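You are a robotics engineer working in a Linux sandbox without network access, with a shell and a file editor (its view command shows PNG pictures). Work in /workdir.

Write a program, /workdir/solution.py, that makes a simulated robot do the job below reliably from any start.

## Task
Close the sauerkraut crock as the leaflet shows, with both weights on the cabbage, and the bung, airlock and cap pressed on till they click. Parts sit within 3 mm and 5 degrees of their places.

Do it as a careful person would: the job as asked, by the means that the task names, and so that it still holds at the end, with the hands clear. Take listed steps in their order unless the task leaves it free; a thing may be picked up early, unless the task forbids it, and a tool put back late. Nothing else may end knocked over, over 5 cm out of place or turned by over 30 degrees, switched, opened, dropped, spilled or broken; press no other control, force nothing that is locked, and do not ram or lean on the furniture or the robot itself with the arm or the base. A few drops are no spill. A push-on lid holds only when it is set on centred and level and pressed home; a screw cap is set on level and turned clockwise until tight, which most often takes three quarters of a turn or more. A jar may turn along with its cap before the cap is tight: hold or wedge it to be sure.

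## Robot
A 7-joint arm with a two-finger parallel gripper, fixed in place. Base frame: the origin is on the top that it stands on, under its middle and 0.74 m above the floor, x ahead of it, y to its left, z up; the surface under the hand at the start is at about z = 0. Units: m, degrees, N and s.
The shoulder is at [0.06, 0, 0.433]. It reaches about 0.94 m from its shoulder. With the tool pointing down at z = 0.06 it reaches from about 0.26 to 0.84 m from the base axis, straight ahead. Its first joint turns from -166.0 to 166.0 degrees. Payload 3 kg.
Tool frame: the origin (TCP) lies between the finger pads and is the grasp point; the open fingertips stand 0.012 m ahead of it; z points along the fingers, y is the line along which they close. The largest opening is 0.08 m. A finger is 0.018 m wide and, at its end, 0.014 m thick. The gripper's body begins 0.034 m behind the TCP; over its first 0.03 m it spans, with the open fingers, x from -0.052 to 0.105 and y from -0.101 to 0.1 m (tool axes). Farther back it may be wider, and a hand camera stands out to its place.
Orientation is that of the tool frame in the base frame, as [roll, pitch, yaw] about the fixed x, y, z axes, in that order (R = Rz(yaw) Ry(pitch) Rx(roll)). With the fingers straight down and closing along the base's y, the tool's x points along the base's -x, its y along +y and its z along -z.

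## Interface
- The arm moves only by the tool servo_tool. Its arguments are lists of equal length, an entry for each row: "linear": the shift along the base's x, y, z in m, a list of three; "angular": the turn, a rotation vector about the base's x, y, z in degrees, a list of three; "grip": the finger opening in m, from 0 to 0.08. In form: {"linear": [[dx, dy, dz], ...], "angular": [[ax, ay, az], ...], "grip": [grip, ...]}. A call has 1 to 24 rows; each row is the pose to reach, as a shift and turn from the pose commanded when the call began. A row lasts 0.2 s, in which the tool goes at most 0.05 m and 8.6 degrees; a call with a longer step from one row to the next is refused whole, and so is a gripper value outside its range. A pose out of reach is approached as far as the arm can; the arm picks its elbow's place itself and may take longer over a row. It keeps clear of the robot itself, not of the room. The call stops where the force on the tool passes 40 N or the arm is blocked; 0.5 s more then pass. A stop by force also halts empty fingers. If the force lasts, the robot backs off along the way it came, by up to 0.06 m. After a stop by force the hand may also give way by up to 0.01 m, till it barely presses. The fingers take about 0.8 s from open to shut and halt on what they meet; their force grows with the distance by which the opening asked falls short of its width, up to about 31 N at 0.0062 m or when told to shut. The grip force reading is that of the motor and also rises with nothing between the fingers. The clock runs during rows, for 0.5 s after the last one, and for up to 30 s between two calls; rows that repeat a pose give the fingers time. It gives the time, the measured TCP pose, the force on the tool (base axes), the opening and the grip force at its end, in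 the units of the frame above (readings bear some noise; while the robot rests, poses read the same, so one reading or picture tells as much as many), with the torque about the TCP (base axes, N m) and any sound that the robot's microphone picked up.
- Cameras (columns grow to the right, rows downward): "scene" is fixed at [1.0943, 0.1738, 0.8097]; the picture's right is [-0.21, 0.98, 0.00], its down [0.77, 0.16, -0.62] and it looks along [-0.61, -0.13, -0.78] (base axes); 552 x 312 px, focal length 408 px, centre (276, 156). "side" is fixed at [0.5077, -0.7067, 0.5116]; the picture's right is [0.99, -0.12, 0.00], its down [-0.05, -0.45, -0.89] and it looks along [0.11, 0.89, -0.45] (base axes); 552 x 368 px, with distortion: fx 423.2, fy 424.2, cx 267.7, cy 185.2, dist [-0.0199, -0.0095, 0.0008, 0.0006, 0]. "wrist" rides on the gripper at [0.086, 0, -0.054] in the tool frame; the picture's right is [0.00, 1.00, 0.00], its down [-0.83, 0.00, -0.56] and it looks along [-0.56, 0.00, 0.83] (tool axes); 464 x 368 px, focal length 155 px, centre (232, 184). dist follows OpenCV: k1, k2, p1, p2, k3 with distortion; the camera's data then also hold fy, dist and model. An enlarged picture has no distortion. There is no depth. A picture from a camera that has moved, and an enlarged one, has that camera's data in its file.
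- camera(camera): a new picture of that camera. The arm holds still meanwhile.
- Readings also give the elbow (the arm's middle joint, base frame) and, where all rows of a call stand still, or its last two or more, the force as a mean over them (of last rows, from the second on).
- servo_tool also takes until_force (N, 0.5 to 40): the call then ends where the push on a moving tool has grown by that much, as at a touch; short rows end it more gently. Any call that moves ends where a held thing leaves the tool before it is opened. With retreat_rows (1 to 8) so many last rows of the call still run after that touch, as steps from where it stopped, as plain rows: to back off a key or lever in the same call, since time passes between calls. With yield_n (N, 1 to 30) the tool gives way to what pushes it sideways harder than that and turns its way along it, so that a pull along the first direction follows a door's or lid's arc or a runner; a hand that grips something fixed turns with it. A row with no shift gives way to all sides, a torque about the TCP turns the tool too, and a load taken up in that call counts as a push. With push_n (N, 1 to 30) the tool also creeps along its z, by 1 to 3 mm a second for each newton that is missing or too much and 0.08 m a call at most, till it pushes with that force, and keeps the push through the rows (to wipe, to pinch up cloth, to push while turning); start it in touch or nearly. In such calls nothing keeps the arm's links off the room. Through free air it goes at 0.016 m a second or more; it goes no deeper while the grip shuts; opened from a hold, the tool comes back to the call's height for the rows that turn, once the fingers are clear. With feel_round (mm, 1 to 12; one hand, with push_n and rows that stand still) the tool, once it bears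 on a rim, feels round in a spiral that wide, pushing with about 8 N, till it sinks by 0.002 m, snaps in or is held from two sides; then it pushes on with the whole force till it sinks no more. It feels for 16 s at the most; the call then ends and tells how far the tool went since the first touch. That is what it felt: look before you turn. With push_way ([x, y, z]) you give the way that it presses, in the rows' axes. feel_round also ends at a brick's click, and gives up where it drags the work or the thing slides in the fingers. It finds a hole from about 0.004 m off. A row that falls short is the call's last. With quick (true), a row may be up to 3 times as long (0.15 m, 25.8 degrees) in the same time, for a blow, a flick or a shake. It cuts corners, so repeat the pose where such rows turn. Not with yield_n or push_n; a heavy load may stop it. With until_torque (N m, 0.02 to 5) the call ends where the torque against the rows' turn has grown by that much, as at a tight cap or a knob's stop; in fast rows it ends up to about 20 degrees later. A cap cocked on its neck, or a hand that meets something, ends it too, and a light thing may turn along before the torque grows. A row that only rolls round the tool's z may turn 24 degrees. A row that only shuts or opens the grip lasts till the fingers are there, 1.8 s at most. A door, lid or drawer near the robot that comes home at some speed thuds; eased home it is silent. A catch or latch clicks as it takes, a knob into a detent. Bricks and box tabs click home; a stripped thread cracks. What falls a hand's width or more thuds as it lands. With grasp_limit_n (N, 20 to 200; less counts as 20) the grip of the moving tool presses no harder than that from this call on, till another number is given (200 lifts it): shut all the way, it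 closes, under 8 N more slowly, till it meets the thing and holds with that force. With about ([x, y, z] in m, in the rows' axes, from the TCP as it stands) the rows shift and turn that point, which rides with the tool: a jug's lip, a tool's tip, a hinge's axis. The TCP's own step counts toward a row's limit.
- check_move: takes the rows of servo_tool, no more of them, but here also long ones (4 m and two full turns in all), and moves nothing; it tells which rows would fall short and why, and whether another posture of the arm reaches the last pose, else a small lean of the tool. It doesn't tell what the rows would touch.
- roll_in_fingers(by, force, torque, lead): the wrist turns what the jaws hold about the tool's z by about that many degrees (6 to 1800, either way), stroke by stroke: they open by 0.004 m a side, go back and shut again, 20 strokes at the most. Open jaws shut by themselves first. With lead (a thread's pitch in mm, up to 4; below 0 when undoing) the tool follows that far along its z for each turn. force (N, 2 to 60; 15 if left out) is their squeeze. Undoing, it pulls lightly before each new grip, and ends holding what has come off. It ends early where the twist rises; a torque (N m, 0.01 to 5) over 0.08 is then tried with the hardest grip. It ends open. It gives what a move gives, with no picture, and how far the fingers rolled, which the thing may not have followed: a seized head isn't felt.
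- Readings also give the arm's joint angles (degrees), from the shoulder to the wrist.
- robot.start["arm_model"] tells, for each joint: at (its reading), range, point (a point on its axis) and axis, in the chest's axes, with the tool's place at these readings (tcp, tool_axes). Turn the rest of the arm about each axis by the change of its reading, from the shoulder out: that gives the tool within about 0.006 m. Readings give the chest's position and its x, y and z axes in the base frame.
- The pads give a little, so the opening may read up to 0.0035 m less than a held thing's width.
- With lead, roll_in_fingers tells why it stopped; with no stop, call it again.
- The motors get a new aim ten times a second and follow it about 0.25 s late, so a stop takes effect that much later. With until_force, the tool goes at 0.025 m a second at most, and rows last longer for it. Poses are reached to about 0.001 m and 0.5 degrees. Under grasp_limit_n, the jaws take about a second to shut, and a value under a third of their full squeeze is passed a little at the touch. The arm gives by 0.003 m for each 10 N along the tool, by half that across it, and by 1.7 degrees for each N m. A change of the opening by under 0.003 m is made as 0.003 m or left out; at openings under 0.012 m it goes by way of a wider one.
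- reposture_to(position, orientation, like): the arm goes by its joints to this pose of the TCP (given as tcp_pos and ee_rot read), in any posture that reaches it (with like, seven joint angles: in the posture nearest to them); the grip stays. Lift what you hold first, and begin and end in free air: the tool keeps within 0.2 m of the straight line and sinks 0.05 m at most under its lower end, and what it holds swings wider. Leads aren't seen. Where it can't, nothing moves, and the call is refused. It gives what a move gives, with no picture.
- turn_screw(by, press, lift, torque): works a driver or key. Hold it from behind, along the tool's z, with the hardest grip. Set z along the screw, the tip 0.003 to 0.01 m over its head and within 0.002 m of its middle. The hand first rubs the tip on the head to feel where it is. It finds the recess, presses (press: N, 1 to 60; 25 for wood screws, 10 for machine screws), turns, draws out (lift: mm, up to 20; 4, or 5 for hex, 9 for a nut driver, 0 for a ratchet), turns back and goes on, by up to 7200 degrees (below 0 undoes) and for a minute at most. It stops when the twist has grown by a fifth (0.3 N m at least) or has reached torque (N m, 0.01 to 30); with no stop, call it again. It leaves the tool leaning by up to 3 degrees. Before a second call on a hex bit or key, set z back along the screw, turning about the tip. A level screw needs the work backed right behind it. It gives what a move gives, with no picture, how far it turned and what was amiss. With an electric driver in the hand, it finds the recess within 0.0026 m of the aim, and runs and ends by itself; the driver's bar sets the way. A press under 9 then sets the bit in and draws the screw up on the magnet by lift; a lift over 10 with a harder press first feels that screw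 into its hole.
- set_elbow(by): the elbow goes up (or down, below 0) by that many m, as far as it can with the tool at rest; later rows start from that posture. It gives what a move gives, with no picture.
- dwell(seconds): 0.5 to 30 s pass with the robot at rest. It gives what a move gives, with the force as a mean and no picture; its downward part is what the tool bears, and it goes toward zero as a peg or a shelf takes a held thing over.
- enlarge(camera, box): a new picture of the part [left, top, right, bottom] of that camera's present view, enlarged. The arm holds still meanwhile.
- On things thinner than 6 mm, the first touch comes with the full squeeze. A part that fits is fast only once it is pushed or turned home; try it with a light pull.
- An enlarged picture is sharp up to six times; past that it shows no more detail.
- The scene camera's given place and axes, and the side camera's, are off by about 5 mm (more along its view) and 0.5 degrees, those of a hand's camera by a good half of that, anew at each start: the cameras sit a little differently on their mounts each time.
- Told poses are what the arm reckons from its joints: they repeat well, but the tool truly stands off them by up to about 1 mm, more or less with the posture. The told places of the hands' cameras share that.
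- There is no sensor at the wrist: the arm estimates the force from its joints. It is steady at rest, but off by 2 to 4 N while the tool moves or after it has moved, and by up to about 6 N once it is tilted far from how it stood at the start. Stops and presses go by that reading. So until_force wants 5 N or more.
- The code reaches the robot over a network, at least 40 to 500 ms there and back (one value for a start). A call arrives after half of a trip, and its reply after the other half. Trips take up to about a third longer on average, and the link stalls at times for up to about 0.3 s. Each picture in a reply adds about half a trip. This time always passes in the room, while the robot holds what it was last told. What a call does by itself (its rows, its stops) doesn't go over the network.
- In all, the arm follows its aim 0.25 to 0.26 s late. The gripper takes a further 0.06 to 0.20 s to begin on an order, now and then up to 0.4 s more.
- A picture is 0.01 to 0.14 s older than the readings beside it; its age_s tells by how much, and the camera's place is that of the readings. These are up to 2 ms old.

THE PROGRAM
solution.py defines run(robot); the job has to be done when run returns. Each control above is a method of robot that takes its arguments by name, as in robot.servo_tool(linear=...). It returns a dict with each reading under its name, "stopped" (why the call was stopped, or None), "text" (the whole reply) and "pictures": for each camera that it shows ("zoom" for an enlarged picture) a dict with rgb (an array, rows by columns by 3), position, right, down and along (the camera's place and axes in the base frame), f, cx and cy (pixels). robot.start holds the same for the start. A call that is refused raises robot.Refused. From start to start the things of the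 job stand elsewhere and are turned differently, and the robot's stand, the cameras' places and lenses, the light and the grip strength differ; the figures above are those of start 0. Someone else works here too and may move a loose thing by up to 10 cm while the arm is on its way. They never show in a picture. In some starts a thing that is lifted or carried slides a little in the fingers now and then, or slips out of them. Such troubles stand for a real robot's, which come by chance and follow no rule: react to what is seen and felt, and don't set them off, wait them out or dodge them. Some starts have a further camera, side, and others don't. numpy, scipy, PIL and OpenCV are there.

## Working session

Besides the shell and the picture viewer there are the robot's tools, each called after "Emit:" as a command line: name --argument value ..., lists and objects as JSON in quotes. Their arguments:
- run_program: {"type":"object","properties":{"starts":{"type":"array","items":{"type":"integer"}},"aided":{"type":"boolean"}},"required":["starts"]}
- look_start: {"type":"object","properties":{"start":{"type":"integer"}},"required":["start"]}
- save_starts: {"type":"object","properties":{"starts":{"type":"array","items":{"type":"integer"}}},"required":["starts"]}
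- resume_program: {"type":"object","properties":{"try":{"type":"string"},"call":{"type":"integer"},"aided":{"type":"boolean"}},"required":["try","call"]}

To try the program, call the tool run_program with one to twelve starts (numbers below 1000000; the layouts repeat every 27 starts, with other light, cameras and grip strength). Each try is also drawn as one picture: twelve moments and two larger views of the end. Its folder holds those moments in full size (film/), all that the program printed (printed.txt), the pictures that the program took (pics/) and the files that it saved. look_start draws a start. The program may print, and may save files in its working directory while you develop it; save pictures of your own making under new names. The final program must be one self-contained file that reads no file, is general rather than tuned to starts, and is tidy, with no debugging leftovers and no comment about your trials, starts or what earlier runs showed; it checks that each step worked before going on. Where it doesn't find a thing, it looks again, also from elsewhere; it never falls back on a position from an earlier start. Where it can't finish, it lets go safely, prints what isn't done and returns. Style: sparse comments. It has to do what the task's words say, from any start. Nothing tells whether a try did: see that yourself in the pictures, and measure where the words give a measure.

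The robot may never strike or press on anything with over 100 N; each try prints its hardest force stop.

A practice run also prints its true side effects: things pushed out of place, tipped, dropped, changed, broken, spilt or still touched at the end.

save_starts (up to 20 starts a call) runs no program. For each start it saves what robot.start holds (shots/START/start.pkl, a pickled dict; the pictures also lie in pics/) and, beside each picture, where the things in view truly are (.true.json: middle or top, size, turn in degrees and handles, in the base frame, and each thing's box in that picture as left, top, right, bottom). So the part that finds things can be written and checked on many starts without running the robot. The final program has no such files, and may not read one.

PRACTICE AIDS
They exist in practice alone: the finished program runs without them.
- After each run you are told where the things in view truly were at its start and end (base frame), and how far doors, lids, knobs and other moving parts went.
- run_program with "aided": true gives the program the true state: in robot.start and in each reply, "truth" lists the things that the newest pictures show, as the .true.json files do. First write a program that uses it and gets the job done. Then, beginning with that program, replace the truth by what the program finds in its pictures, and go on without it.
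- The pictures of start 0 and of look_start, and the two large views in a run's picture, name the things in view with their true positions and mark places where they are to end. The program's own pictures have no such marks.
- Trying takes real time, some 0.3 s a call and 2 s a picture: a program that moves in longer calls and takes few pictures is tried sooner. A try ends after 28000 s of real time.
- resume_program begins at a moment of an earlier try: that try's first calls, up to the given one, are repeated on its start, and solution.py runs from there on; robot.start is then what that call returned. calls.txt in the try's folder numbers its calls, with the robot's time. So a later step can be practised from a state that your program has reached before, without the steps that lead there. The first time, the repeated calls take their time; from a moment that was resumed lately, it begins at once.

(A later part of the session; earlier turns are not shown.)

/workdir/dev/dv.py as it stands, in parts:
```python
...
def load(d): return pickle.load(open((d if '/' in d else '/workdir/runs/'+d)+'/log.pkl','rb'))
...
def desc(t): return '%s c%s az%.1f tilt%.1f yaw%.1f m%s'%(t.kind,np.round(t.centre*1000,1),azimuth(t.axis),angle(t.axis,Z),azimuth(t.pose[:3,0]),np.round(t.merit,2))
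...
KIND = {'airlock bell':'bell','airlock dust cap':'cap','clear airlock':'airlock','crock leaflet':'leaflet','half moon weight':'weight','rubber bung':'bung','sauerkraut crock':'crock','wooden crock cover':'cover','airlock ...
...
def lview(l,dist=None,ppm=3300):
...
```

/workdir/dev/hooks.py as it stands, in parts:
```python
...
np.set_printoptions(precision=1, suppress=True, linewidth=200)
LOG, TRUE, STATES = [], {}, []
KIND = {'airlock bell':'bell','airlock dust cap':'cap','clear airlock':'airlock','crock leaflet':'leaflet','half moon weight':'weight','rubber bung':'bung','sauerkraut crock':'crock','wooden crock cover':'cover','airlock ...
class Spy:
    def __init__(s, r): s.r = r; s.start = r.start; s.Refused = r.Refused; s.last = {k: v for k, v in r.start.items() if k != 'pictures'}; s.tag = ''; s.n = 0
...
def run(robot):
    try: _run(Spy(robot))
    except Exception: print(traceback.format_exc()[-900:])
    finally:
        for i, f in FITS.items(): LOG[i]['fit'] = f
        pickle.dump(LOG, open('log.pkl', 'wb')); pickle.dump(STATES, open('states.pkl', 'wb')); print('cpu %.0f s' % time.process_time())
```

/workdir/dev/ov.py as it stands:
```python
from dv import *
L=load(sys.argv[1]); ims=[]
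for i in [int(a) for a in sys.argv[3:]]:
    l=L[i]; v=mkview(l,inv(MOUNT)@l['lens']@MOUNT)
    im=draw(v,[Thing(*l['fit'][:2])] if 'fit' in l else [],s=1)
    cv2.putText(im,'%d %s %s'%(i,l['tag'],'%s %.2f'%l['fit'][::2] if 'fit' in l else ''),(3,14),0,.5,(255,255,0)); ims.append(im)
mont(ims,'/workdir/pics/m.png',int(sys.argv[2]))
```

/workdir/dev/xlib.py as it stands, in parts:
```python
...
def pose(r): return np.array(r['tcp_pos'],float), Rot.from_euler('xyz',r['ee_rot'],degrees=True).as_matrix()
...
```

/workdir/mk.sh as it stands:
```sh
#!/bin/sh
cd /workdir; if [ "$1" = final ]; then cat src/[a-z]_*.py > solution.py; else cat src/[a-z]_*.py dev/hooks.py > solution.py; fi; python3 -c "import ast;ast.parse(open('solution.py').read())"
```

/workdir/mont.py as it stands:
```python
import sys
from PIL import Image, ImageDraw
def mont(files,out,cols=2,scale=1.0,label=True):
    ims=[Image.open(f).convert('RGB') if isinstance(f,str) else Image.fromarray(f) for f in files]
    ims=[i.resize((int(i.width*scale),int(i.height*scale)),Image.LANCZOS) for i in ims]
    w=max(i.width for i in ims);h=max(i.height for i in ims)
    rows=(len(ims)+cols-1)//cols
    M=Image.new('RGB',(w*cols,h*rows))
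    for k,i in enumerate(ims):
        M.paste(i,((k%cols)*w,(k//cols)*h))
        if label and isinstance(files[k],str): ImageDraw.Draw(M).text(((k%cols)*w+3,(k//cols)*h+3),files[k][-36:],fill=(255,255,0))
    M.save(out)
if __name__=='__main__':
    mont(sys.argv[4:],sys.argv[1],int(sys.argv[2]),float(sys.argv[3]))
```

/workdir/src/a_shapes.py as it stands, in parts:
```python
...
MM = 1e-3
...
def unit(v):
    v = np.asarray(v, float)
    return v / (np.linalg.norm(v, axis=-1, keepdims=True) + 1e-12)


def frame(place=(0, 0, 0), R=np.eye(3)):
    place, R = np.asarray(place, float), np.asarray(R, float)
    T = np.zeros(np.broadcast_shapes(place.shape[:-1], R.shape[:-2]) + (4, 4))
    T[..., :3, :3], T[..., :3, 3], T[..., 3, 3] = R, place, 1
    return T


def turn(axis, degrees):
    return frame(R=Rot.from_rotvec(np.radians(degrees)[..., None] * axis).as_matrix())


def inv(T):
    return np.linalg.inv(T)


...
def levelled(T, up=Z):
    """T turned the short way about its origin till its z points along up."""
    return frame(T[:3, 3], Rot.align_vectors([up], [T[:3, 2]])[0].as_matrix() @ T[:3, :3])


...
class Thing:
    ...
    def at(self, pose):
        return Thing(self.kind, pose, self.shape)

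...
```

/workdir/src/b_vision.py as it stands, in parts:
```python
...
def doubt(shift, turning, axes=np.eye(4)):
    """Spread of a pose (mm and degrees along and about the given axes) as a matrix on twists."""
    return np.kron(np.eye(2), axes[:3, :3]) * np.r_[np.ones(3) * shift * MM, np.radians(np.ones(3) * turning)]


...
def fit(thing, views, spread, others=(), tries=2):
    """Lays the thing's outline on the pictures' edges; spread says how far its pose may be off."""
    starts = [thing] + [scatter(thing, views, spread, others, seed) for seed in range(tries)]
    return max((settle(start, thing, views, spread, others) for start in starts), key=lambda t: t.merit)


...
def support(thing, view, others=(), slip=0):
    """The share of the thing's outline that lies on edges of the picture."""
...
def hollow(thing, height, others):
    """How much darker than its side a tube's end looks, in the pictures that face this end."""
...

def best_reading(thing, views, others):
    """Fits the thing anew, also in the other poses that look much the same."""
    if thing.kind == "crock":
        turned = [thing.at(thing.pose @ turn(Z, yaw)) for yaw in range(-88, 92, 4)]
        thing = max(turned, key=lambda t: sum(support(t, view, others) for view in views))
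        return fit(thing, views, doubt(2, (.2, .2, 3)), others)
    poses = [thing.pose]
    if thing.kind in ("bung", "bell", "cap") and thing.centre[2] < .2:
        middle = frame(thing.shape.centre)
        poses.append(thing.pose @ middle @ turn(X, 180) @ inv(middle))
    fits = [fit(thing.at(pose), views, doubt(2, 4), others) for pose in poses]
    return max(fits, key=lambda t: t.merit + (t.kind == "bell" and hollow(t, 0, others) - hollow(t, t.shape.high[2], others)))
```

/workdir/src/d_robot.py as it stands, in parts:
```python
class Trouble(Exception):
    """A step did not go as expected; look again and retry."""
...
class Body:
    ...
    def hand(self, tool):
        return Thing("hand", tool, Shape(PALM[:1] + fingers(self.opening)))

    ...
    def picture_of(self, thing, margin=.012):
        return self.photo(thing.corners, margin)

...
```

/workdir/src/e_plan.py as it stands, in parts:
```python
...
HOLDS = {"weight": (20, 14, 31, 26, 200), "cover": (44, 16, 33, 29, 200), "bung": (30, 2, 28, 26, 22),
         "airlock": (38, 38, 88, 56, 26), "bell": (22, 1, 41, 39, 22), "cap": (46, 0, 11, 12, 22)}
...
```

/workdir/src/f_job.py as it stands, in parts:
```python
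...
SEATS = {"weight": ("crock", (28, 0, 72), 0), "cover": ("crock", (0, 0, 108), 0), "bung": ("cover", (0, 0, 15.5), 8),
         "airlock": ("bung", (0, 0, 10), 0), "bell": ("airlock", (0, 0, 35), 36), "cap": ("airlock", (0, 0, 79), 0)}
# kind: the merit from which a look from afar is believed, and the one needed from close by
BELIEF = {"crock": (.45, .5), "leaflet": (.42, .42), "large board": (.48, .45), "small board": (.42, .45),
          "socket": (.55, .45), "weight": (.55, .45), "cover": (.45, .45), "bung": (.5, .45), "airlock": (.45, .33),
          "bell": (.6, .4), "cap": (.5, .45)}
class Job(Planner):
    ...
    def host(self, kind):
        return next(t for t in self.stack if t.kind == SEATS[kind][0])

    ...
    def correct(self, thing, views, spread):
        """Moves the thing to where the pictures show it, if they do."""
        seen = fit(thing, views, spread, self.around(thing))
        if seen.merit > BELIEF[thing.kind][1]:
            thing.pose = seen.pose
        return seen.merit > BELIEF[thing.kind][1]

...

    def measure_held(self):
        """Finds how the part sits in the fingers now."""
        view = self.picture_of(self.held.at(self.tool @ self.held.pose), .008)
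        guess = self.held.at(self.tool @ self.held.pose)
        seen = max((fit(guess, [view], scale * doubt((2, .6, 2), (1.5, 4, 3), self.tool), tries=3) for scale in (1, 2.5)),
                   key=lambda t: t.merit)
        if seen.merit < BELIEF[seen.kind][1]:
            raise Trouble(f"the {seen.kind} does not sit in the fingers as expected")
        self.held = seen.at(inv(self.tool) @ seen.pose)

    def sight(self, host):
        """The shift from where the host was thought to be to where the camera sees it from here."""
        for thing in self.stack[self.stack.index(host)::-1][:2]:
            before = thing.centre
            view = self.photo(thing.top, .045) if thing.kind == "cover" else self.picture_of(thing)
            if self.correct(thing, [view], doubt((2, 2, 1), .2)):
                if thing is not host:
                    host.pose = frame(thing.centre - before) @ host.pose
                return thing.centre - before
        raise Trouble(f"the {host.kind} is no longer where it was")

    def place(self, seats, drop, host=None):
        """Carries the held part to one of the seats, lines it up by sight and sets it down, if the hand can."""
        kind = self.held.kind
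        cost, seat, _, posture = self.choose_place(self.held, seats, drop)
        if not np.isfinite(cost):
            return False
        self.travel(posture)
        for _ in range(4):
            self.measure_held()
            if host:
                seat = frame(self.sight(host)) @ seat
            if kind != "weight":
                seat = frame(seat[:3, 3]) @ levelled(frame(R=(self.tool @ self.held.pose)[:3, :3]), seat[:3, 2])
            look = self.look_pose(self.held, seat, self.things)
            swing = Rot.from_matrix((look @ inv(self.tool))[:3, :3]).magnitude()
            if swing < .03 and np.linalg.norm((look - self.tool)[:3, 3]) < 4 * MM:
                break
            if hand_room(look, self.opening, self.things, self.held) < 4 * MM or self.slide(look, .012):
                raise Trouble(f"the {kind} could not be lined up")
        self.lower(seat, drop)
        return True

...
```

```bash
cd /workdir && grep -n "" runs/009_start6/printed.txt | sed -n 14,112p | cut -c1-170 | grep -v "correct\|misfit.*\[ *[0-9][0-9][0-9]" ; python3 - <<'E'
import sys; sys.path.insert(0,'dev')
from dv import *
L=load('009_start6')
print([ (i,l['tag']) for i,l in enumerate(L)][56:75])
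print([t for t in L[-1]['truth'] if t['centre'][2]>.1])
E
```

```text
14:    bell c[314.  210.2  28.4] az0 tilt0.6 m0.94 err[-0.  -0.8 -0.6] tilt0 [42s]
15:  #24 p12 inspect: True crock c[394.5 379.4  57.2] az12 tilt0.1 m0.77 err[-0.5 -0.6 -0.8] tilt0 [4s]
16:  #30 p14 inspect: True weight c[234.7 544.6  23.3] az-94 tilt0.2 m0.73 err[-0.3 -1.4 -0.7] tilt0 [2s]
18:  #30 p14 choose_grip: weight lean 0 roll -0 beta -0 s 28 open 34 room 4.0 (state 0) [2s]
19:  #39 p16 measure_held: o[ 0.3 -0.3 28.6] axis[  0.1   0.2 -89.8] m0.73  err[-0.3 -0.4  0.2] tilt0 [1s]
20:  #39 p16 pick: width 19.8 [1s]
21:  #42 p17 measure_held: o[ 0.4 -0.3 28.5] axis[ -0.3   0.2 -89.6] m0.59  err[-0.1 -0.1  0.4] tilt0 [1s]
23:     #48 servo_tool z=100.4 F=[-1.4 -0.8  0.8] stopped in row 19: the force on the tool changed by as much as was asked; the commanded pose now lies on the r []
24:  #50 p18 lower: let go at [0.2 0.7 0. ] from seat [0s]
25:  #55 p20 inspect: True weight c[362.6 373.7  87.2] az-168 tilt0.2 m0.71 err[-0.4 -0.3 -0.8] tilt0 [2s]
27:  #55 p20 misfit: [ 1.  -0.4  0.2  0.3] [1s]
28:  #60 p22 inspect: True weight c[241.2 636.7  22.7] az86 tilt0.2 m0.82 err[ 0.2 -1.3 -1.3] tilt0 [2s]
30:  #60 p22 choose_grip: weight lean 0 roll -0 beta 0 s 28 open 34 room 4.0 (state 1) [1s]
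31:  #69 p24 measure_held: o[-0.1 -0.  26.4] axis[ -0.7   0.2 -89.3] m0.77  err[-0.4  0.3 -0.1] tilt0 [1s]
32:  #69 p24 pick: width 19.6 [1s]
33:  #72 p25 measure_held: o[ 0.  -0.1 26.3] axis[ -0.6   0.3 -89.3] m0.69  err[-0.6 -0.5  0.3] tilt0 [1s]
35:     #78 servo_tool z=98.3 F=[-0.4 -1.8  0. ] stopped in row 19: the force on the tool changed by as much as was asked; the commanded pose now lies on the r []
36:  #80 p26 lower: let go at [0.2 0.4 0. ] from seat [0s]
37:  #85 p28 inspect: True weight c[425.3 385.7  86.7] az12 tilt0.2 m0.83 err[ 0.3 -0.3 -1.3] tilt0 [2s]
39:  #85 p28 misfit: [ 0.7 -0.8  0.2  0.5] [1s]
40:  #90 p30 inspect: True cover c[385.3 580.8  24.1] az-0 tilt0.3 m0.73 err[-0.7 -1.2 -0.9] tilt0 [2s]
42:  #90 p30 choose_grip: cover lean 0 roll 0 beta 0 s 32 open 58 room 5.0 (state 2) [1s]
43:  #99 p32 measure_held: o[ 0.4 -0.2 31.9] axis[  0.3   0.2 -89.6] m0.84  err[ 0.5 -0.4  0.2] tilt0 [1s]
44:  #99 p32 pick: width 43.7 [1s]
45:  #102 p33 measure_held: o[ 0.3 -0.2 31.9] axis[  0.3   0.2 -89.7] m0.86  err[-0.2  0.  -0.1] tilt0 [1s]
47:     #107 servo_tool z=139.6 F=[0.3 0.7 0.5] stopped in row 13: the force on the tool changed by as much as was asked; the commanded pose now lies on the r []
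48:  #109 p34 lower: let go at [-0.2  0.1  0. ] from seat [0s]
49:  #114 p36 inspect: True cover c[394.1 379.3 123.8] az-18 tilt0.3 m0.79 err[ 0.1 -0.7 -1.2] tilt0 [2s]
51:  #114 p36 misfit: [ 0.1 -1.2  0.3  0. ] [1s]
52:  #123 p38 inspect: True bung c[259.5 229.4  22.8] az0 tilt0.3 m0.89 err[-0.5 -0.6  0.8] tilt0 [2s]
54:  #123 p38 choose_grip: bung lean 0 roll -0 beta -0 s 27 open 44 room 6.6 (state 3) [2s]
55:  #136 p40 measure_held: o[-2.   0.1 28.6] axis[  0.9   0.  -89.1] m0.49  err[-1.1  1.5 -1. ] tilt1 [1s]
56:  #136 p40 pick: width 26.6 [1s]
57:  #140 p41 measure_held: o[-4.8  0.  30.1] axis[  1.8  -0.5 -88.1] m0.60  err[ 3.8  1.6 -3. ] tilt1 [1s]
59:     #145 servo_tool z=168.5 F=[-1.2 -0.4  0.2] stopped in row 10: the force on the tool changed by as much as was asked; the commanded pose now lies on the r []
60:Trying again: the bung stopped 14 mm short of its place.
61:  #149 p43 follow_crock: crock c[394.3 379.3  57.8] az12 tilt0.1 m0.77 err[-0.7 -0.7 -0.2] tilt0 [1s]
62:  #151 p44 measure_held: o[-0.1 -0.  27.5] axis[  0.2   0.  -89.8] m0.78  err[-0.7 -0.4 -0.2] tilt1 [1s]
64:  #154 p46 measure_held: o[ 0.1 -0.  27.5] axis[  0.2   0.1 -89.8] m0.79  err[-0.7  0.   0.4] tilt0 [1s]
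66:  #161 p47 lower: let go at [0.2 0.5 0. ] from seat [0s]
67:  #168 p49 inspect: True bung c[394.  380.  138.7] az-63 tilt0.7 m0.85 err[ 0.  -0.   0.7] tilt0 [2s]
69:  #168 p49 misfit: [0.3 1.8 0.7 0. ] [1s]
71:     #184 servo_tool z=163.1 F=[-5.9 -7.8 21.6]  ['heard: snap']
72:  #185 p50 press: True [0s]
73:  #192 p52 inspect: True bung c[394.  379.9 137.4] az-63 tilt0.6 m0.86 err[-0.  -0.1  0.4] tilt0 [2s]
75:  #192 p52 misfit: [0.1 0.7 0.6 0. ] [1s]
76:  #199 p54 inspect: True airlock c[413.3 213.7  19.6] az-89 tilt89.8 m0.62 err[-0.7 -0.3  0.6] tilt90 [2s]
78:  #199 p54 choose_grip: airlock lean 20 roll -0 beta 70 s 55 open 52 room 2.8 (state 4) [2s]
79:  #208 p56 measure_held: o[-50.2  -0.1  24.1] axis[ 70.1   0.2 -19.9] m0.70  err[-0.9 -0.2  0.7] tilt90 [1s]
80:  #208 p56 pick: width 36.3 [1s]
81:  #213 p57 measure_held: o[-50.2   0.3  24.1] axis[ 70.1  -0.1 -19.9] m0.70  err[-0.5  0.9 -0.6] tilt0 [1s]
83:     #218 servo_tool z=203.8 F=[ 3.1 -2.4 -0.2] stopped in row 11: the force on the tool changed by as much as was asked; the commanded pose now lies on the r []
84:Trying again: the airlock stopped 15 mm short of its place.
85:  #223 p59 follow_crock: crock c[394.3 379.3  57.8] az12 tilt0.1 m0.77 err[-0.7 -0.7 -0.2] tilt0 [1s]
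86:  #226 p60 measure_held: o[-50.3   0.1  24. ] axis[ 70.2   0.  -19.8] m0.70  err[-0.3  0.6 -0.4] tilt0 [1s]
89:     #232 servo_tool z=189.7 F=[ 1.2 -1.2  0.2] stopped in row 22: the force on the tool changed by as much as was asked; the commanded pose now lies on the r []
90:  #234 p62 lower: let go at [-0.2 -0.   0. ] from seat [0s]
91:  #240 p64 inspect: True airlock c[394.2 379.9 178.5] az-138 tilt0.2 m0.79 err[ 0.2 -0.1 -0.5] tilt0 [2s]
93:  #240 p64 misfit: [1.1 1.1 0.2 0. ] [0s]
95:     #255 servo_tool z=233.2 F=[-2.8 -1.7 18.4]  ['heard: snap']
96:  #256 p65 press: True [1s]
97:  #263 p67 inspect: True airlock c[394.3 380.  177.2] az-138 tilt0.3 m0.77 err[0.3 0.  0.2] tilt0 [2s]
99:  #263 p67 misfit: [ 0.9 -0.2  0.3  0. ] [0s]
100:  #271 p69 inspect: True bell c[311.7 211.2  29.8] az0 tilt6.0 m0.76 err[-2.3  0.2  0.8] tilt0 [2s]
102:  #271 p69 choose_grip: bell lean 6 roll -1 beta 0 s 37 open 36 room 4.8 (state 5) [2s]
103:  #282 p71 measure_held: o[-4.4 -0.1 36.6] axis[  6.5  -0.1 -83.5] m0.83  err[-0.7  0.1  0.6] tilt0 [0s]
104:  #282 p71 pick: width 22.5 [1s]
105:  #285 p72 measure_held: o[-4.6  0.  36.7] axis[  6.9  -0.1 -83.1] m0.77  err[-0.7 -0.2 -0.1] tilt1 [0s]
107:  #293 p73 lower: let go at [-0.1  0.5  0. ] from seat [0s]
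108:  #298 p75 inspect: True bell c[392.3 380.2 189. ] az-18 tilt4.2 m0.52 err[-1.7 -0.8 -4. ] tilt0 [2s]
110:  #298 p75 misfit: [ 1.6 -0.4  4.2  0. ] [1s]
111:  #298 p75 choose_grip: bell none (state 6) [4s]
112:  #298 p75 choose_grip: bell none (state 7) [3s]
[(56, 'measure_held'), (57, ''), (58, 'follow_crock'), (59, 'measure_held'), (60, ''), (61, ''), (62, 'inspect'), (63, 'inspect'), (64, 'press'), (65, 'inspect'), (66, 'inspect'), (67, 'inspect'), (68, 'inspect'), (69, 'pick'), (70, 'measure_held'), (71, 'measure_held'), (72, ''), (73, 'inspect'), (74, 'inspect')]
[{'name': 'wooden crock cover', 'centre': [0.394, 0.38, 0.125], 'size': [0.152, 0.152, 0.033], 'yaw': -112.0, 'tilt': 0, 'foot_top_z': [0.108, 0.141]}, {'name': 'airlock bell', 'centre': [0.394, 0.381, 0.193], 'size': [0.023, 0.022, 0.042], 'yaw': 41.0, 'tilt': 0, 'foot_top_z': [0.172, 0.214]}, {'name': 'rubber bung', 'centre': [0.394, 0.38, 0.137], 'size': [0.031, 0.031, 0.028], 'yaw': -153.0, 'tilt': 0, 'foot_top_z': [0.123, 0.151]}, {'name': 'clear airlock', 'centre': [0.394, 0.38, 0.177], 'size': [0.038, 0.038, 0.088], 'yaw': -32.0, 'tilt': 0, 'foot_top_z': [0.133, 0.221]}, {'name': 'crock leaflet', 'centre': [0.615, 0.455, 0.133], 'size': [0.42, 0.193, 0.265], 'yaw': -89.0, 'tilt': 0, 'foot_top_z': [0.0, 0.265]}]
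```

```bash
cd /workdir && python3 dev/ov.py 009_start6 4 39 40 43 57 67 68 73 74; grep -n "" runs/009_start6/printed.txt | sed -n '82p;87,88p'
```

```text
82:     correct bung True [ 0.3  0.9 -0. ] m0.50
87:     correct bung False [0. 0. 0.] m0.39
88:     correct cover True [ 0.3  0.1 -0. ] m0.59
```

View /workdir/pics/m.png

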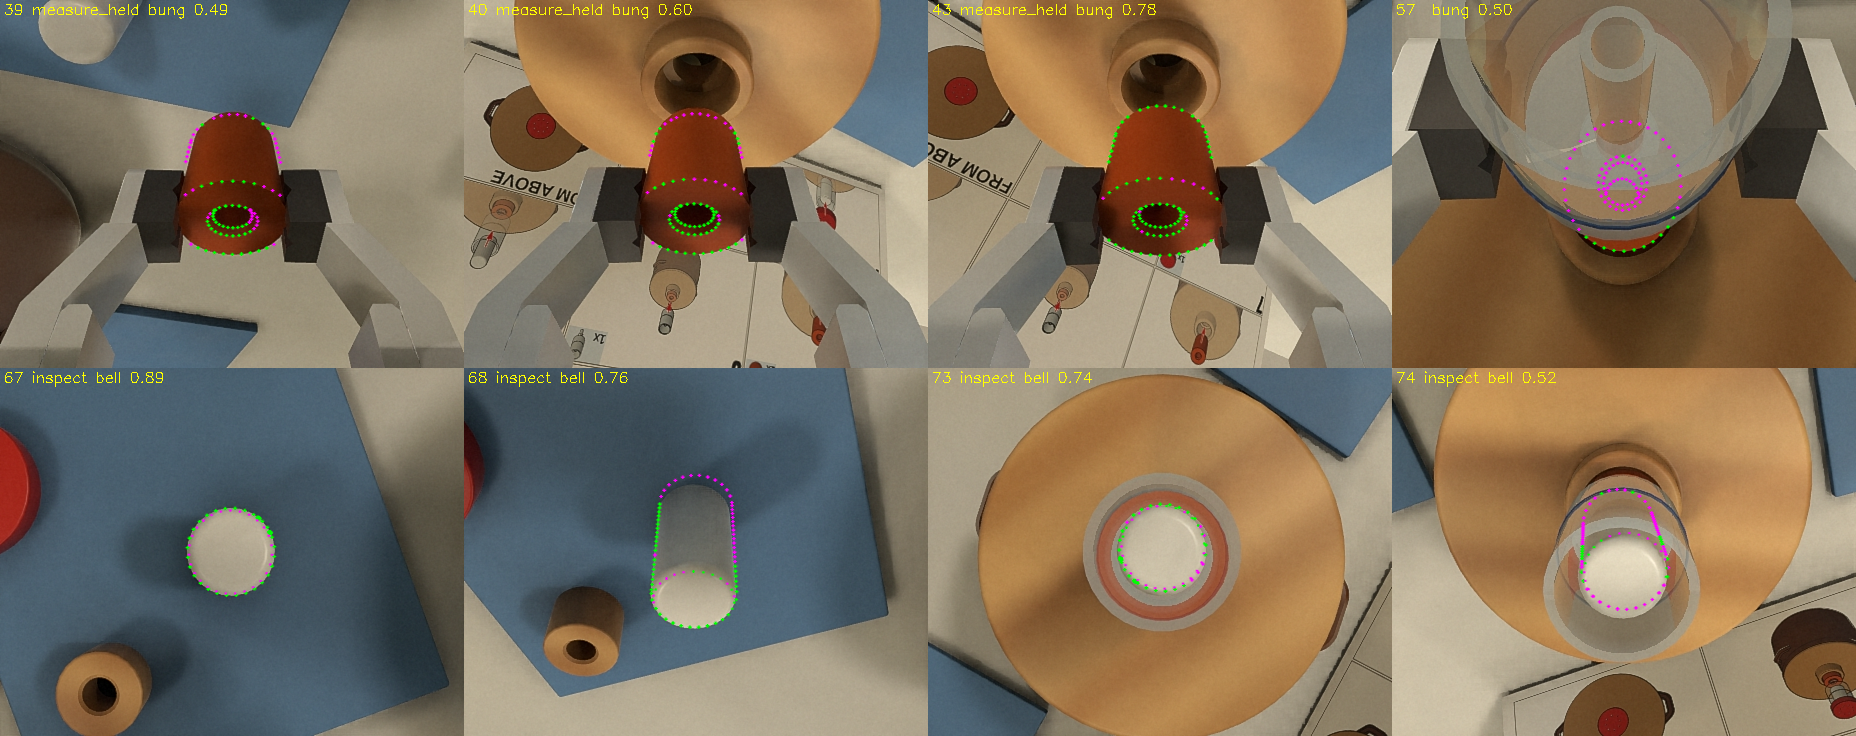

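```bash
cd /workdir && cat > dev/t4.py <<'E'
from dv import *
for run,idx,kind in (('008_start6',(39,40,42,54,55),None),('009_start6',(39,40,43,55,70,15,31),None)):
    L=load(run)
    for i in idx:
        l=L[i]; k,pose,m=l['fit']; v=lview(l); tool=v.hand.pose
        loc=inv(tool)@pose
        if k=='bung': pose=tool@frame((0,0,.0275))@turn(X,180)
        res=[]
        for ky in (.85,.88,.91,.94,.97,1):
            for kx in (1,1.03,1.06):
                S=tool@np.diag([kx,ky,1,1])@inv(tool) if k=='bung' else tool@np.diag([1,ky,1,1])@inv(tool)
                if k!='bung' and kx>1: continue
                g=Thing(k,S@pose); f=fit(g,[v],doubt((1,.6,1),(1.5,2,2),tool),tries=1)
                res.append((round(f.merit,2),ky,kx,np.round((inv(tool)@f.pose@inv(g.pose)@pose)[:3,3]*1000,1)))
        res.sort(key=lambda r:-r[0]); print(run,i,k,'open %.1f'%(l['last']['gripper_width']*1000),l['last']['finger_force'],[(float(a),b,c,list(map(float,d))) for a,b,c,d in res[:3]])
E
cd dev && OMP_NUM_THREADS=1 python3 t4.py
```

```text
008_start6 39 bung open 27.3 18.8 [(0.81, 0.91, 1, [-1.0, -0.1, 26.7]), (0.69, 0.88, 1, [-0.4, -0.3, 26.3]), (0.68, 0.91, 1.03, [-0.6, 0.1, 26.7])]
008_start6 40 bung open 27.3 19.1 [(0.73, 0.91, 1, [-0.9, -0.2, 26.7]), (0.69, 0.91, 1.03, [-1.1, -0.1, 26.9]), (0.61, 0.88, 1, [-0.4, -0.3, 26.4])]
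008_start6 42 bung open 30.3 24.1 [(0.77, 1, 1, [-0.2, -0.2, 26.7]), (0.7, 1, 1.03, [-0.3, -0.2, 26.8]), (0.51, 1, 1.06, [-0.4, -0.2, 26.9])]
008_start6 54 airlock open 36.3 23.4 [(0.7, 1, 1, [-54.8, -0.1, 25.1]), (0.57, 0.97, 1, [-54.1, -0.4, 25.3]), (0.49, 0.88, 1, [-54.3, 0.3, 26.3])]
008_start6 55 airlock open 36.3 23.5 [(0.73, 1, 1, [-54.8, 0.1, 25.1]), (0.6, 0.97, 1, [-54.2, -0.3, 25.1]), (0.5, 0.88, 1, [-54.7, 0.0, 25.4])]
009_start6 39 bung open 26.6 19.3 [(0.82, 0.91, 1, [-0.2, 0.1, 27.5]), (0.78, 0.91, 1.03, [-0.1, 0.0, 27.7]), (0.75, 0.88, 1, [0.1, 0.0, 27.3])]
009_start6 40 bung open 26.6 19.1 [(0.82, 0.91, 1, [-0.2, 0.1, 27.5]), (0.81, 0.91, 1.03, [-0.2, 0.1, 27.7]), (0.75, 0.88, 1, [0.2, 0.0, 27.3])]
009_start6 43 bung open 29.1 24.0 [(0.79, 1, 1, [0.1, -0.0, 27.5]), (0.76, 1, 1.03, [0.1, -0.0, 27.7]), (0.7, 1, 1.06, [0.2, -0.0, 27.8])]
009_start6 55 airlock open 36.3 23.9 [(0.7, 1, 1, [-50.2, -0.2, 24.1]), (0.58, 0.97, 1, [-49.6, -0.2, 24.2]), (0.52, 0.88, 1, [-49.8, 0.2, 25.3])]
009_start6 70 bell open 22.5 19.5 [(0.81, 1, 1, [-4.4, -0.1, 36.6]), (0.66, 0.97, 1, [-4.4, 0.1, 36.6]), (0.39, 0.94, 1, [-4.4, -0.0, 36.5])]
009_start6 15 weight open 19.8 39.9 [(0.72, 1, 1, [0.3, -0.3, 28.6]), (0.48, 0.97, 1, [0.3, -0.4, 28.5]), (0.41, 0.94, 1, [0.3, -0.2, 28.4])]
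009_start6 31 cover open 43.7 40.0 [(0.84, 1, 1, [0.4, -0.2, 31.9]), (0.52, 0.97, 1, [0.7, -0.2, 31.6]), (0.41, 0.94, 1, [0.8, -0.1, 31.6])]
```

```bash
cd /workdir && python3 - <<'E'
s=open('src/f_job.py').read()
a=s.index('    def measure_held('); b=s.index('    def place(')
s=s[:a]+'''    def measure_held(self):
        """Finds how the part sits in the fingers now; a soft one may be squashed between them."""
        view = self.picture_of(self.held.at(self.tool @ self.held.pose), .008)
        kind, width, readings = self.held.kind, HOLDS[self.held.kind][0] * MM, []
        for narrowed in (1, .1 + .9 * self.opening / width)[:1 + (self.opening < width - 2 * MM)]:
            squash = inv(self.held.pose) @ np.diag([1, narrowed, 1, 1]) @ self.held.pose
            for scale in (1, 2.5):
                spread = scale * doubt((2, .6, 2), (1.5, 4, 3), self.tool)
                seen = fit(self.held.at(self.tool @ self.held.pose @ squash), [view], spread)
                readings.append((seen.merit, inv(self.tool) @ seen.pose @ inv(squash)))
        merit, pose = max(readings, key=lambda r: r[0])
        if merit < BELIEF[kind][1]:
            raise Trouble(f"the {kind} does not sit in the fingers as expected")
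        self.held = self.held.at(pose)

    def sight(self, host):
        """The shift from where the host was thought to be to where the camera sees it from here."""
        mark = self.host("bung") if host.kind == "bung" else host
        before = mark.centre
        if not self.correct(mark, [self.picture_of(mark)], doubt((2, 2, 1), .2)):
            raise Trouble(f"the {host.kind} is no longer where it was")
        if mark is not host:
            host.pose = frame(mark.centre - before) @ host.pose
        return mark.centre - before

'''+s[b:]
s=s.replace('"bell": ("airlock", (0, 0, 35), 36)','"bell": ("airlock", (0, 0, 39), 36)')
open('src/f_job.py','w').write(s)
s=open('src/b_vision.py').read()
a=s.index('def best_reading(')
s=s[:a]+'''def squared(thing):
    """The thing turned to stand or lie exactly, whichever is nearer."""
    stands = abs(thing.axis[2]) > .7
    axis = unit(thing.axis * ((0, 0, 1) if stands else (1, 1, 0)))
    pivot = frame(thing.shape.high * Z if thing.axis[2] > .7 else thing.shape.centre)
    return thing.at(levelled(thing.pose @ pivot, axis) @ inv(pivot))


def best_reading(thing, views, others):
    """Fits the thing anew, also in the other poses that look much the same."""
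    if thing.kind == "crock":
        turned = [thing.at(thing.pose @ turn(Z, yaw)) for yaw in range(-88, 92, 4)]
        thing = max(turned, key=lambda t: sum(support(t, view, others) for view in views))
        return fit(thing, views, doubt(2, (.2, .2, 3)), others)
    guesses = [thing]
    if thing.kind in ("bung", "bell", "cap"):
        middle = frame(thing.shape.centre)
        guesses.append(thing.at(thing.pose @ middle @ turn(X, 180) @ inv(middle)))

    def worth(t):
        return t.merit + (t.kind == "bell" and hollow(t, 0, others) - hollow(t, t.shape.high[2], others))

    resting = max((fit(squared(t), views, doubt(2.5, (.4, .4, 4)), others) for t in guesses), key=worth)
    leaning = max((fit(t, views, doubt(2, 4), others) for t in guesses + [resting]), key=worth)
    return leaning if worth(leaning) > worth(resting) + .04 else resting
'''
open('src/b_vision.py','w').write(s)
E
./mk.sh; cat > dev/t5.py <<'E'
from dv import *
L=load(sys.argv[1]); S=pickle.load(open('/workdir/runs/%s/states.pkl'%sys.argv[1],'rb'))
for i in map(int,sys.argv[2:]):
    k,pose,m=L[i-1]['fit']; t=Thing(k,pose)
    st=min(S,key=lambda s:abs(s['n']-L[i]['n'])); others=[Thing(a,b) for a,b,_ in st['things']]; others=[o for o in others if o.kind!=k or np.linalg.norm(o.centre-t.centre)>.02]
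    t0=time.time(); r=best_reading(t,[lview(L[i-1]),lview(L[i])],others)
    tr=min([u for u in L[i]['truth'] if KIND.get(u['name'])==k],key=lambda u:np.linalg.norm(u['centre']-r.centre))
    print(i,desc(r),'err',(r.centre-tr['centre'])*1000,tr['tilt'],'%.1fs'%(time.time()-t0))
E
cd dev; OMP_NUM_THREADS=1 python3 t5.py 009_start6 68 74 98 101 104 107 110 37 48 53 13
```

```text
68 bell c[313.3 210.4  29.3] az83.9 tilt0.1 yaw0.0 m0.81 err [-0.66 -0.57  0.29] 0 1.5s
74 bell c[393.5 380.1 189.1] az-31.8 tilt0.0 yaw-18.0 m0.5 err [-0.48 -0.86 -3.93] 0 1.5s
98 bell c[393.8 380.4 193.7] az125.0 tilt0.0 yaw-17.9 m0.68 err [-0.21 -0.58  0.71] 0 1.5s
101 bell c[393.9 380.4 193.7] az124.9 tilt0.0 yaw-17.9 m0.7 err [-0.08 -0.61  0.68] 0 1.4s
104 bell c[393.3 380.2 194.5] az168.7 tilt0.0 yaw-17.9 m0.63 err [-0.69 -0.83  1.54] 0 1.4s
107 bell c[394.1 380.5 193.1] az118.7 tilt0.0 yaw-18.0 m0.71 err [ 0.07 -0.45  0.12] 0 1.5s
110 bell c[394.  380.2 193.4] az88.1 tilt0.5 yaw-18.2 m0.69 err [-0.05 -0.82  0.36] 0 1.5s
37 bung c[259.4 229.4  22.9] az127.6 tilt0.1 yaw0.0 m0.89 err [-0.56 -0.58  0.86] 0 1.8s
48 bung c[393.9 380.1 138.7] az-109.8 tilt0.0 yaw-63.1 m0.84 err [-0.11  0.06  0.72] 0 1.6s
53 airlock c[413.3 213.7  19.6] az-88.5 tilt89.9 yaw-89.1 m0.62 err [-0.73 -0.31  0.59] 90 1.8s
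13 weight c[234.7 544.6  23.3] az-74.8 tilt0.1 yaw-93.8 m0.7 err [-0.34 -1.37 -0.71] 0 1.6s
```

```bash
cd /workdir && ls runs/009_start6 runs/009_start6/film; du -sh runs/009_start6; df -h /workdir | tail -1; python3 - <<'E'
s=open('dev/hooks.py').read()
s=s.replace("LOG, TRUE, STATES = [], {}, []","""LOG, TRUE, STATES = [], {}, []
DIAG = open('diag.txt', 'w'); _print = print
def print(*a): _print(*a, file=DIAG, flush=True)""")
s=s.replace("except Exception: print(traceback.format_exc()[-900:])","except Exception: print(traceback.format_exc()[-900:]); _print('CRASH')")
open('dev/hooks.py','w').write(s)
E
./mk.sh
```

```text
runs/009_start6:
calls.txt
film
film.png
log.pkl
pics
printed.txt
solution.py
states.pkl

runs/009_start6/film:
00_0s.png
01_28s.png
02_82s.png
03_110s.png
04_140s.png
05_181s.png
06_239s.png
07_299s.png
08_373s.png
09_464s.png
10_635s.png
11_764s.png
87M	runs/009_start6
/dev/vda        252G  2.0G   80G   3% /
```

Emit:
run_program --starts '[6,0,2]' --aided true

```text
start 6: the program ran to its end; ended at 543 s after 329 calls; force stops 0; side effects: none; picture: runs/010_start6/film.png
truly, at the start (base frame, m): sauerkraut crock middle [0.395, 0.38, 0.058], turned 12.0 degrees; half moon weight middle [0.241, 0.638, 0.024], turned 86.0 degrees; half moon weight middle [0.235, 0.546, 0.024], turned -94.0 degrees; wooden crock cover middle [0.386, 0.582, 0.025], turned -94.0 degrees; airlock bell middle [0.314, 0.211, 0.029], turned 57.0 degrees; rubber bung middle [0.26, 0.23, 0.022], turned -90.0 degrees; clear airlock middle [0.414, 0.214, 0.019], turned 1.0 degrees; airlock dust cap middle [0.265, 0.138, 0.014], turned -42.0 degrees; airlock board middle [0.3, 0.195, 0.014], turned -90.0 degrees; crock leaflet middle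 [0.615, 0.455, 0.133], turned -89.0 degrees
truly, at the end (base frame, m): sauerkraut crock middle [0.395, 0.38, 0.058], turned 12.0 degrees; half moon weight middle [0.426, 0.387, 0.088], turned 12.0 degrees; half moon weight middle [0.363, 0.373, 0.088], turned -167.0 degrees; wooden crock cover middle [0.394, 0.381, 0.125], turned -111.0 degrees; airlock bell middle [0.394, 0.381, 0.193], turned 96.0 degrees; rubber bung middle [0.394, 0.381, 0.137], turned -18.0 degrees; clear airlock middle [0.394, 0.381, 0.177], turned 13.0 degrees; airlock dust cap middle [0.394, 0.381, 0.219], turned 60.0 degrees

start 0: the program ran to its end; ended at 585 s after 330 calls; force stops 0; side effects: none; picture: runs/010_start0/film.png
truly, at the start (base frame, m): sauerkraut crock middle [0.477, 0.172, 0.058], turned -146.0 degrees; half moon weight middle [0.391, -0.145, 0.024], turned -160.0 degrees; half moon weight middle [0.466, -0.045, 0.024], turned 48.0 degrees; wooden crock cover middle [0.325, 0.02, 0.025], turned 48.0 degrees; airlock bell middle [0.741, 0.173, 0.011], turned 43.0 degrees; rubber bung middle [0.677, 0.221, 0.022], turned 43.0 degrees; clear airlock middle [0.672, 0.274, 0.027], turned -107.0 degrees; airlock dust cap middle [0.738, 0.254, 0.014], turned 43.0 degrees; crock leaflet middle [0.3, 0.323, 0.133], turned 46.0 degrees
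truly, at the end (base frame, m): sauerkraut crock middle [0.477, 0.172, 0.058], turned -146.0 degrees; half moon weight middle [0.45, 0.154, 0.088], turned -147.0 degrees; half moon weight middle [0.503, 0.19, 0.088], turned 34.0 degrees; wooden crock cover middle [0.477, 0.171, 0.125], turned -12.0 degrees; airlock bell middle [0.477, 0.171, 0.193], turned -34.0 degrees; rubber bung middle [0.477, 0.171, 0.137], turned 48.0 degrees; clear airlock middle [0.477, 0.171, 0.177], turned 32.0 degrees; airlock dust cap middle [0.477, 0.171, 0.219], turned 41.0 degrees

start 2: the program ran to its end; ended at 539 s after 329 calls; force stops 0; side effects: none; picture: runs/010_start2/film.png
truly, at the start (base frame, m): sauerkraut crock middle [0.323, 0.462, 0.058], turned -164.0 degrees; half moon weight middle [0.423, 0.194, 0.024], turned 123.0 degrees; half moon weight middle [0.41, 0.296, 0.024], turned 90.0 degrees; wooden crock cover middle [0.262, 0.25, 0.025], turned 90.0 degrees; airlock bell middle [0.336, 0.59, 0.029], turned -175.0 degrees; rubber bung middle [0.389, 0.6, 0.022], turned -158.0 degrees; clear airlock middle [0.28, 0.764, 0.019], turned 88.0 degrees; airlock dust cap middle [0.355, 0.677, 0.014], turned 102.0 degrees; crock leaflet middle [0.062, 0.462, 0.133], turned 90.0 degrees
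truly, at the end (base frame, m): sauerkraut crock middle [0.323, 0.462, 0.058], turned -164.0 degrees; half moon weight middle [0.292, 0.453, 0.088], turned -163.0 degrees; half moon weight middle [0.353, 0.472, 0.088], turned 17.0 degrees; wooden crock cover middle [0.323, 0.46, 0.125], turned 137.0 degrees; airlock bell middle [0.324, 0.459, 0.193], turned 165.0 degrees; rubber bung middle [0.323, 0.46, 0.137], turned 114.0 degrees; clear airlock middle [0.323, 0.46, 0.177], turned -164.0 degrees; airlock dust cap middle [0.323, 0.46, 0.219], turned 108.0 degrees
```

```bash
cd /workdir && cat > dev/rep.sh <<'E'
#!/bin/sh
# short report of a try's diagnostics: only what is notable
for r in "$@"; do echo "== $r"; grep -h "Trying\|False\|none\|REFUSED\|Error\|find\|Not done\|cpu\|leaves\|left\|thud\|blocked" /workdir/runs/$r/diag.txt | cut -c1-190; done
E
chmod +x dev/rep.sh; dev/rep.sh 010_start6 010_start0 010_start2; grep -h "misfit: \[ *[0-9]\.\|choose_grip\|snap" runs/010_start2/diag.txt | cut -c1-150; tail -22 runs/010_start0/diag.txt | cut -c1-170
```

```text
== 010_start6
     correct bung False [0. 0. 0.] m0.40
     correct bung False [0. 0. 0.] m0.40
cpu 140 s
== 010_start0
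     correct cover False [0. 0. 0.] m0.43
Trying again: the bung is no longer where it was.
     correct bung False [0. 0. 0.] m0.38
     correct bung False [0. 0. 0.] m0.38
cpu 146 s
== 010_start2
     correct bung False [0. 0. 0.] m0.39
     correct bung False [0. 0. 0.] m0.39
  #275 p69 inspect: False cap c[354.8 677.6  12.4] az-0 tilt0.4 m0.96 err[45.8 34.6 -1.6] tilt0 [1s]
#275 p69 find ('cap', array([0.4, 0.7, 0. ]))
  #282 p72 find: cap c[308.1 642.3  13.1] az0 tilt0.0 m0.90 err[-0.9 -0.7 -0.9] tilt0 [4s]
cpu 145 s
  #29 p14 choose_grip: weight lean 0 roll -0 beta -0 s 28 open 34 room 4.0 (state 0) [1s]
  #56 p20 misfit: [ 0.7 -0.4  0.1  0.5] [1s]
  #62 p22 choose_grip: weight lean 0 roll -0 beta -0 s 28 open 34 room 4.0 (state 1) [1s]
  #90 p28 misfit: [ 1.3 -0.5  0.1  0.6] [1s]
  #96 p30 choose_grip: cover lean 0 roll 0 beta -0 s 32 open 58 room 5.0 (state 2) [1s]
  #123 p36 misfit: [ 0.9 -1.1  0.2  0. ] [1s]
  #130 p38 choose_grip: bung lean 0 roll 0 beta 0 s 27 open 44 room 6.6 (state 3) [2s]
  #155 p44 misfit: [0.4 1.7 0.  0. ] [1s]
     #170 servo_tool z=163.1 F=[-1.9 -9.  19. ]  ['heard: snap']
  #177 p47 misfit: [0.2 0.6 0.  0. ] [1s]
  #184 p49 choose_grip: airlock lean 14 roll 10 beta 80 s 65 open 52 room 2.8 (state 4) [2s]
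  #214 p57 misfit: [1.5 1.  0.1 0. ] [0s]
     #229 servo_tool z=233.2 F=[-2.1 -5.3 15.3]  ['heard: snap']
  #237 p60 misfit: [ 1.3 -0.3  0.1  0. ] [0s]
  #245 p62 choose_grip: bell lean 20 roll 0 beta -20 s 37 open 36 room 6.6 (state 5) [1s]
  #271 p68 misfit: [ 1.9 -0.3  0.   0. ] [1s]
  #282 p72 choose_grip: cap lean 10 roll -0 beta 10 s 15 open 60 room 1.4 (state 6) [2s]
  #307 p78 misfit: [0.8 1.8 0.  0. ] [0s]
     #321 servo_tool z=236.4 F=[-2.9 -7.1 16.1]  ['heard: snap']
  #328 p81 misfit: [0.4 1.  0.  0. ] [1s]
  #277 p73 inspect: True bell c[477.8 171.2 193.4] az-161 tilt0.0 m0.76 err[0.8 0.2 0.4] tilt0 [2s]
     correct airlock True [-0.1 -0.1 -0.1] m0.84
  #277 p73 misfit: [ 0.3 -0.8  0.   0. ] [0s]
  #283 p75 inspect: True cap c[738.7 253.2  13.6] az-0 tilt0.0 m0.90 err[ 0.7 -0.8 -0.4] tilt0 [3s]
  #283 p75 misfit: [ 273.3 -205.1    0.     0. ] [0s]
  #283 p75 choose_grip: cap lean 0 roll 0 beta 0 s 13 open 60 room 1.4 (state 6) [1s]
  #292 p77 measure_held: o[-0.5 -0.  13. ] axis[  0.6   0.4 -89.3] m0.79  err[ 1.5 -0.4  0.2] tilt0 [0s]
  #292 p77 pick: width 44.8 [1s]
  #295 p78 measure_held: o[-0.3 -0.  13. ] axis[  0.4   0.4 -89.4] m0.80  err[1.9 0.5 0.1] tilt0 [0s]
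     correct airlock True [-0.1 -0.2  0.1] m0.74
     #300 servo_tool z=228.0 F=[-0.7  0.9  3.4] stopped in row 14: the force on the tool changed by as much as was asked; the commanded pose now lies on the r []
  #302 p79 lower: let go at [0.5 0.1 0. ] from seat [0s]
  #308 p81 inspect: True cap c[477.  171.1 220.7] az3 tilt0.0 m0.76 err[-0.   0.1  0.7] tilt0 [4s]
     correct airlock True [-0.3 -0.1 -0.1] m0.44
  #308 p81 misfit: [0.5 2.  0.  0. ] [0s]
     correct cap True [ 0.4 -0.3 -0.3] m0.87
     #321 servo_tool z=236.8 F=[-3.3 -0.9 16.2]  ['heard: snap']
  #322 p82 press: True [0s]
  #328 p84 inspect: True cap c[477.3 171.  219.5] az3 tilt0.0 m0.79 err[0.3 0.  0.5] tilt0 [2s]
     correct airlock True [-0.  -0.1  0. ] m0.44
  #328 p84 misfit: [0.2 0.8 0.  0. ] [0s]
cpu 146 s
```

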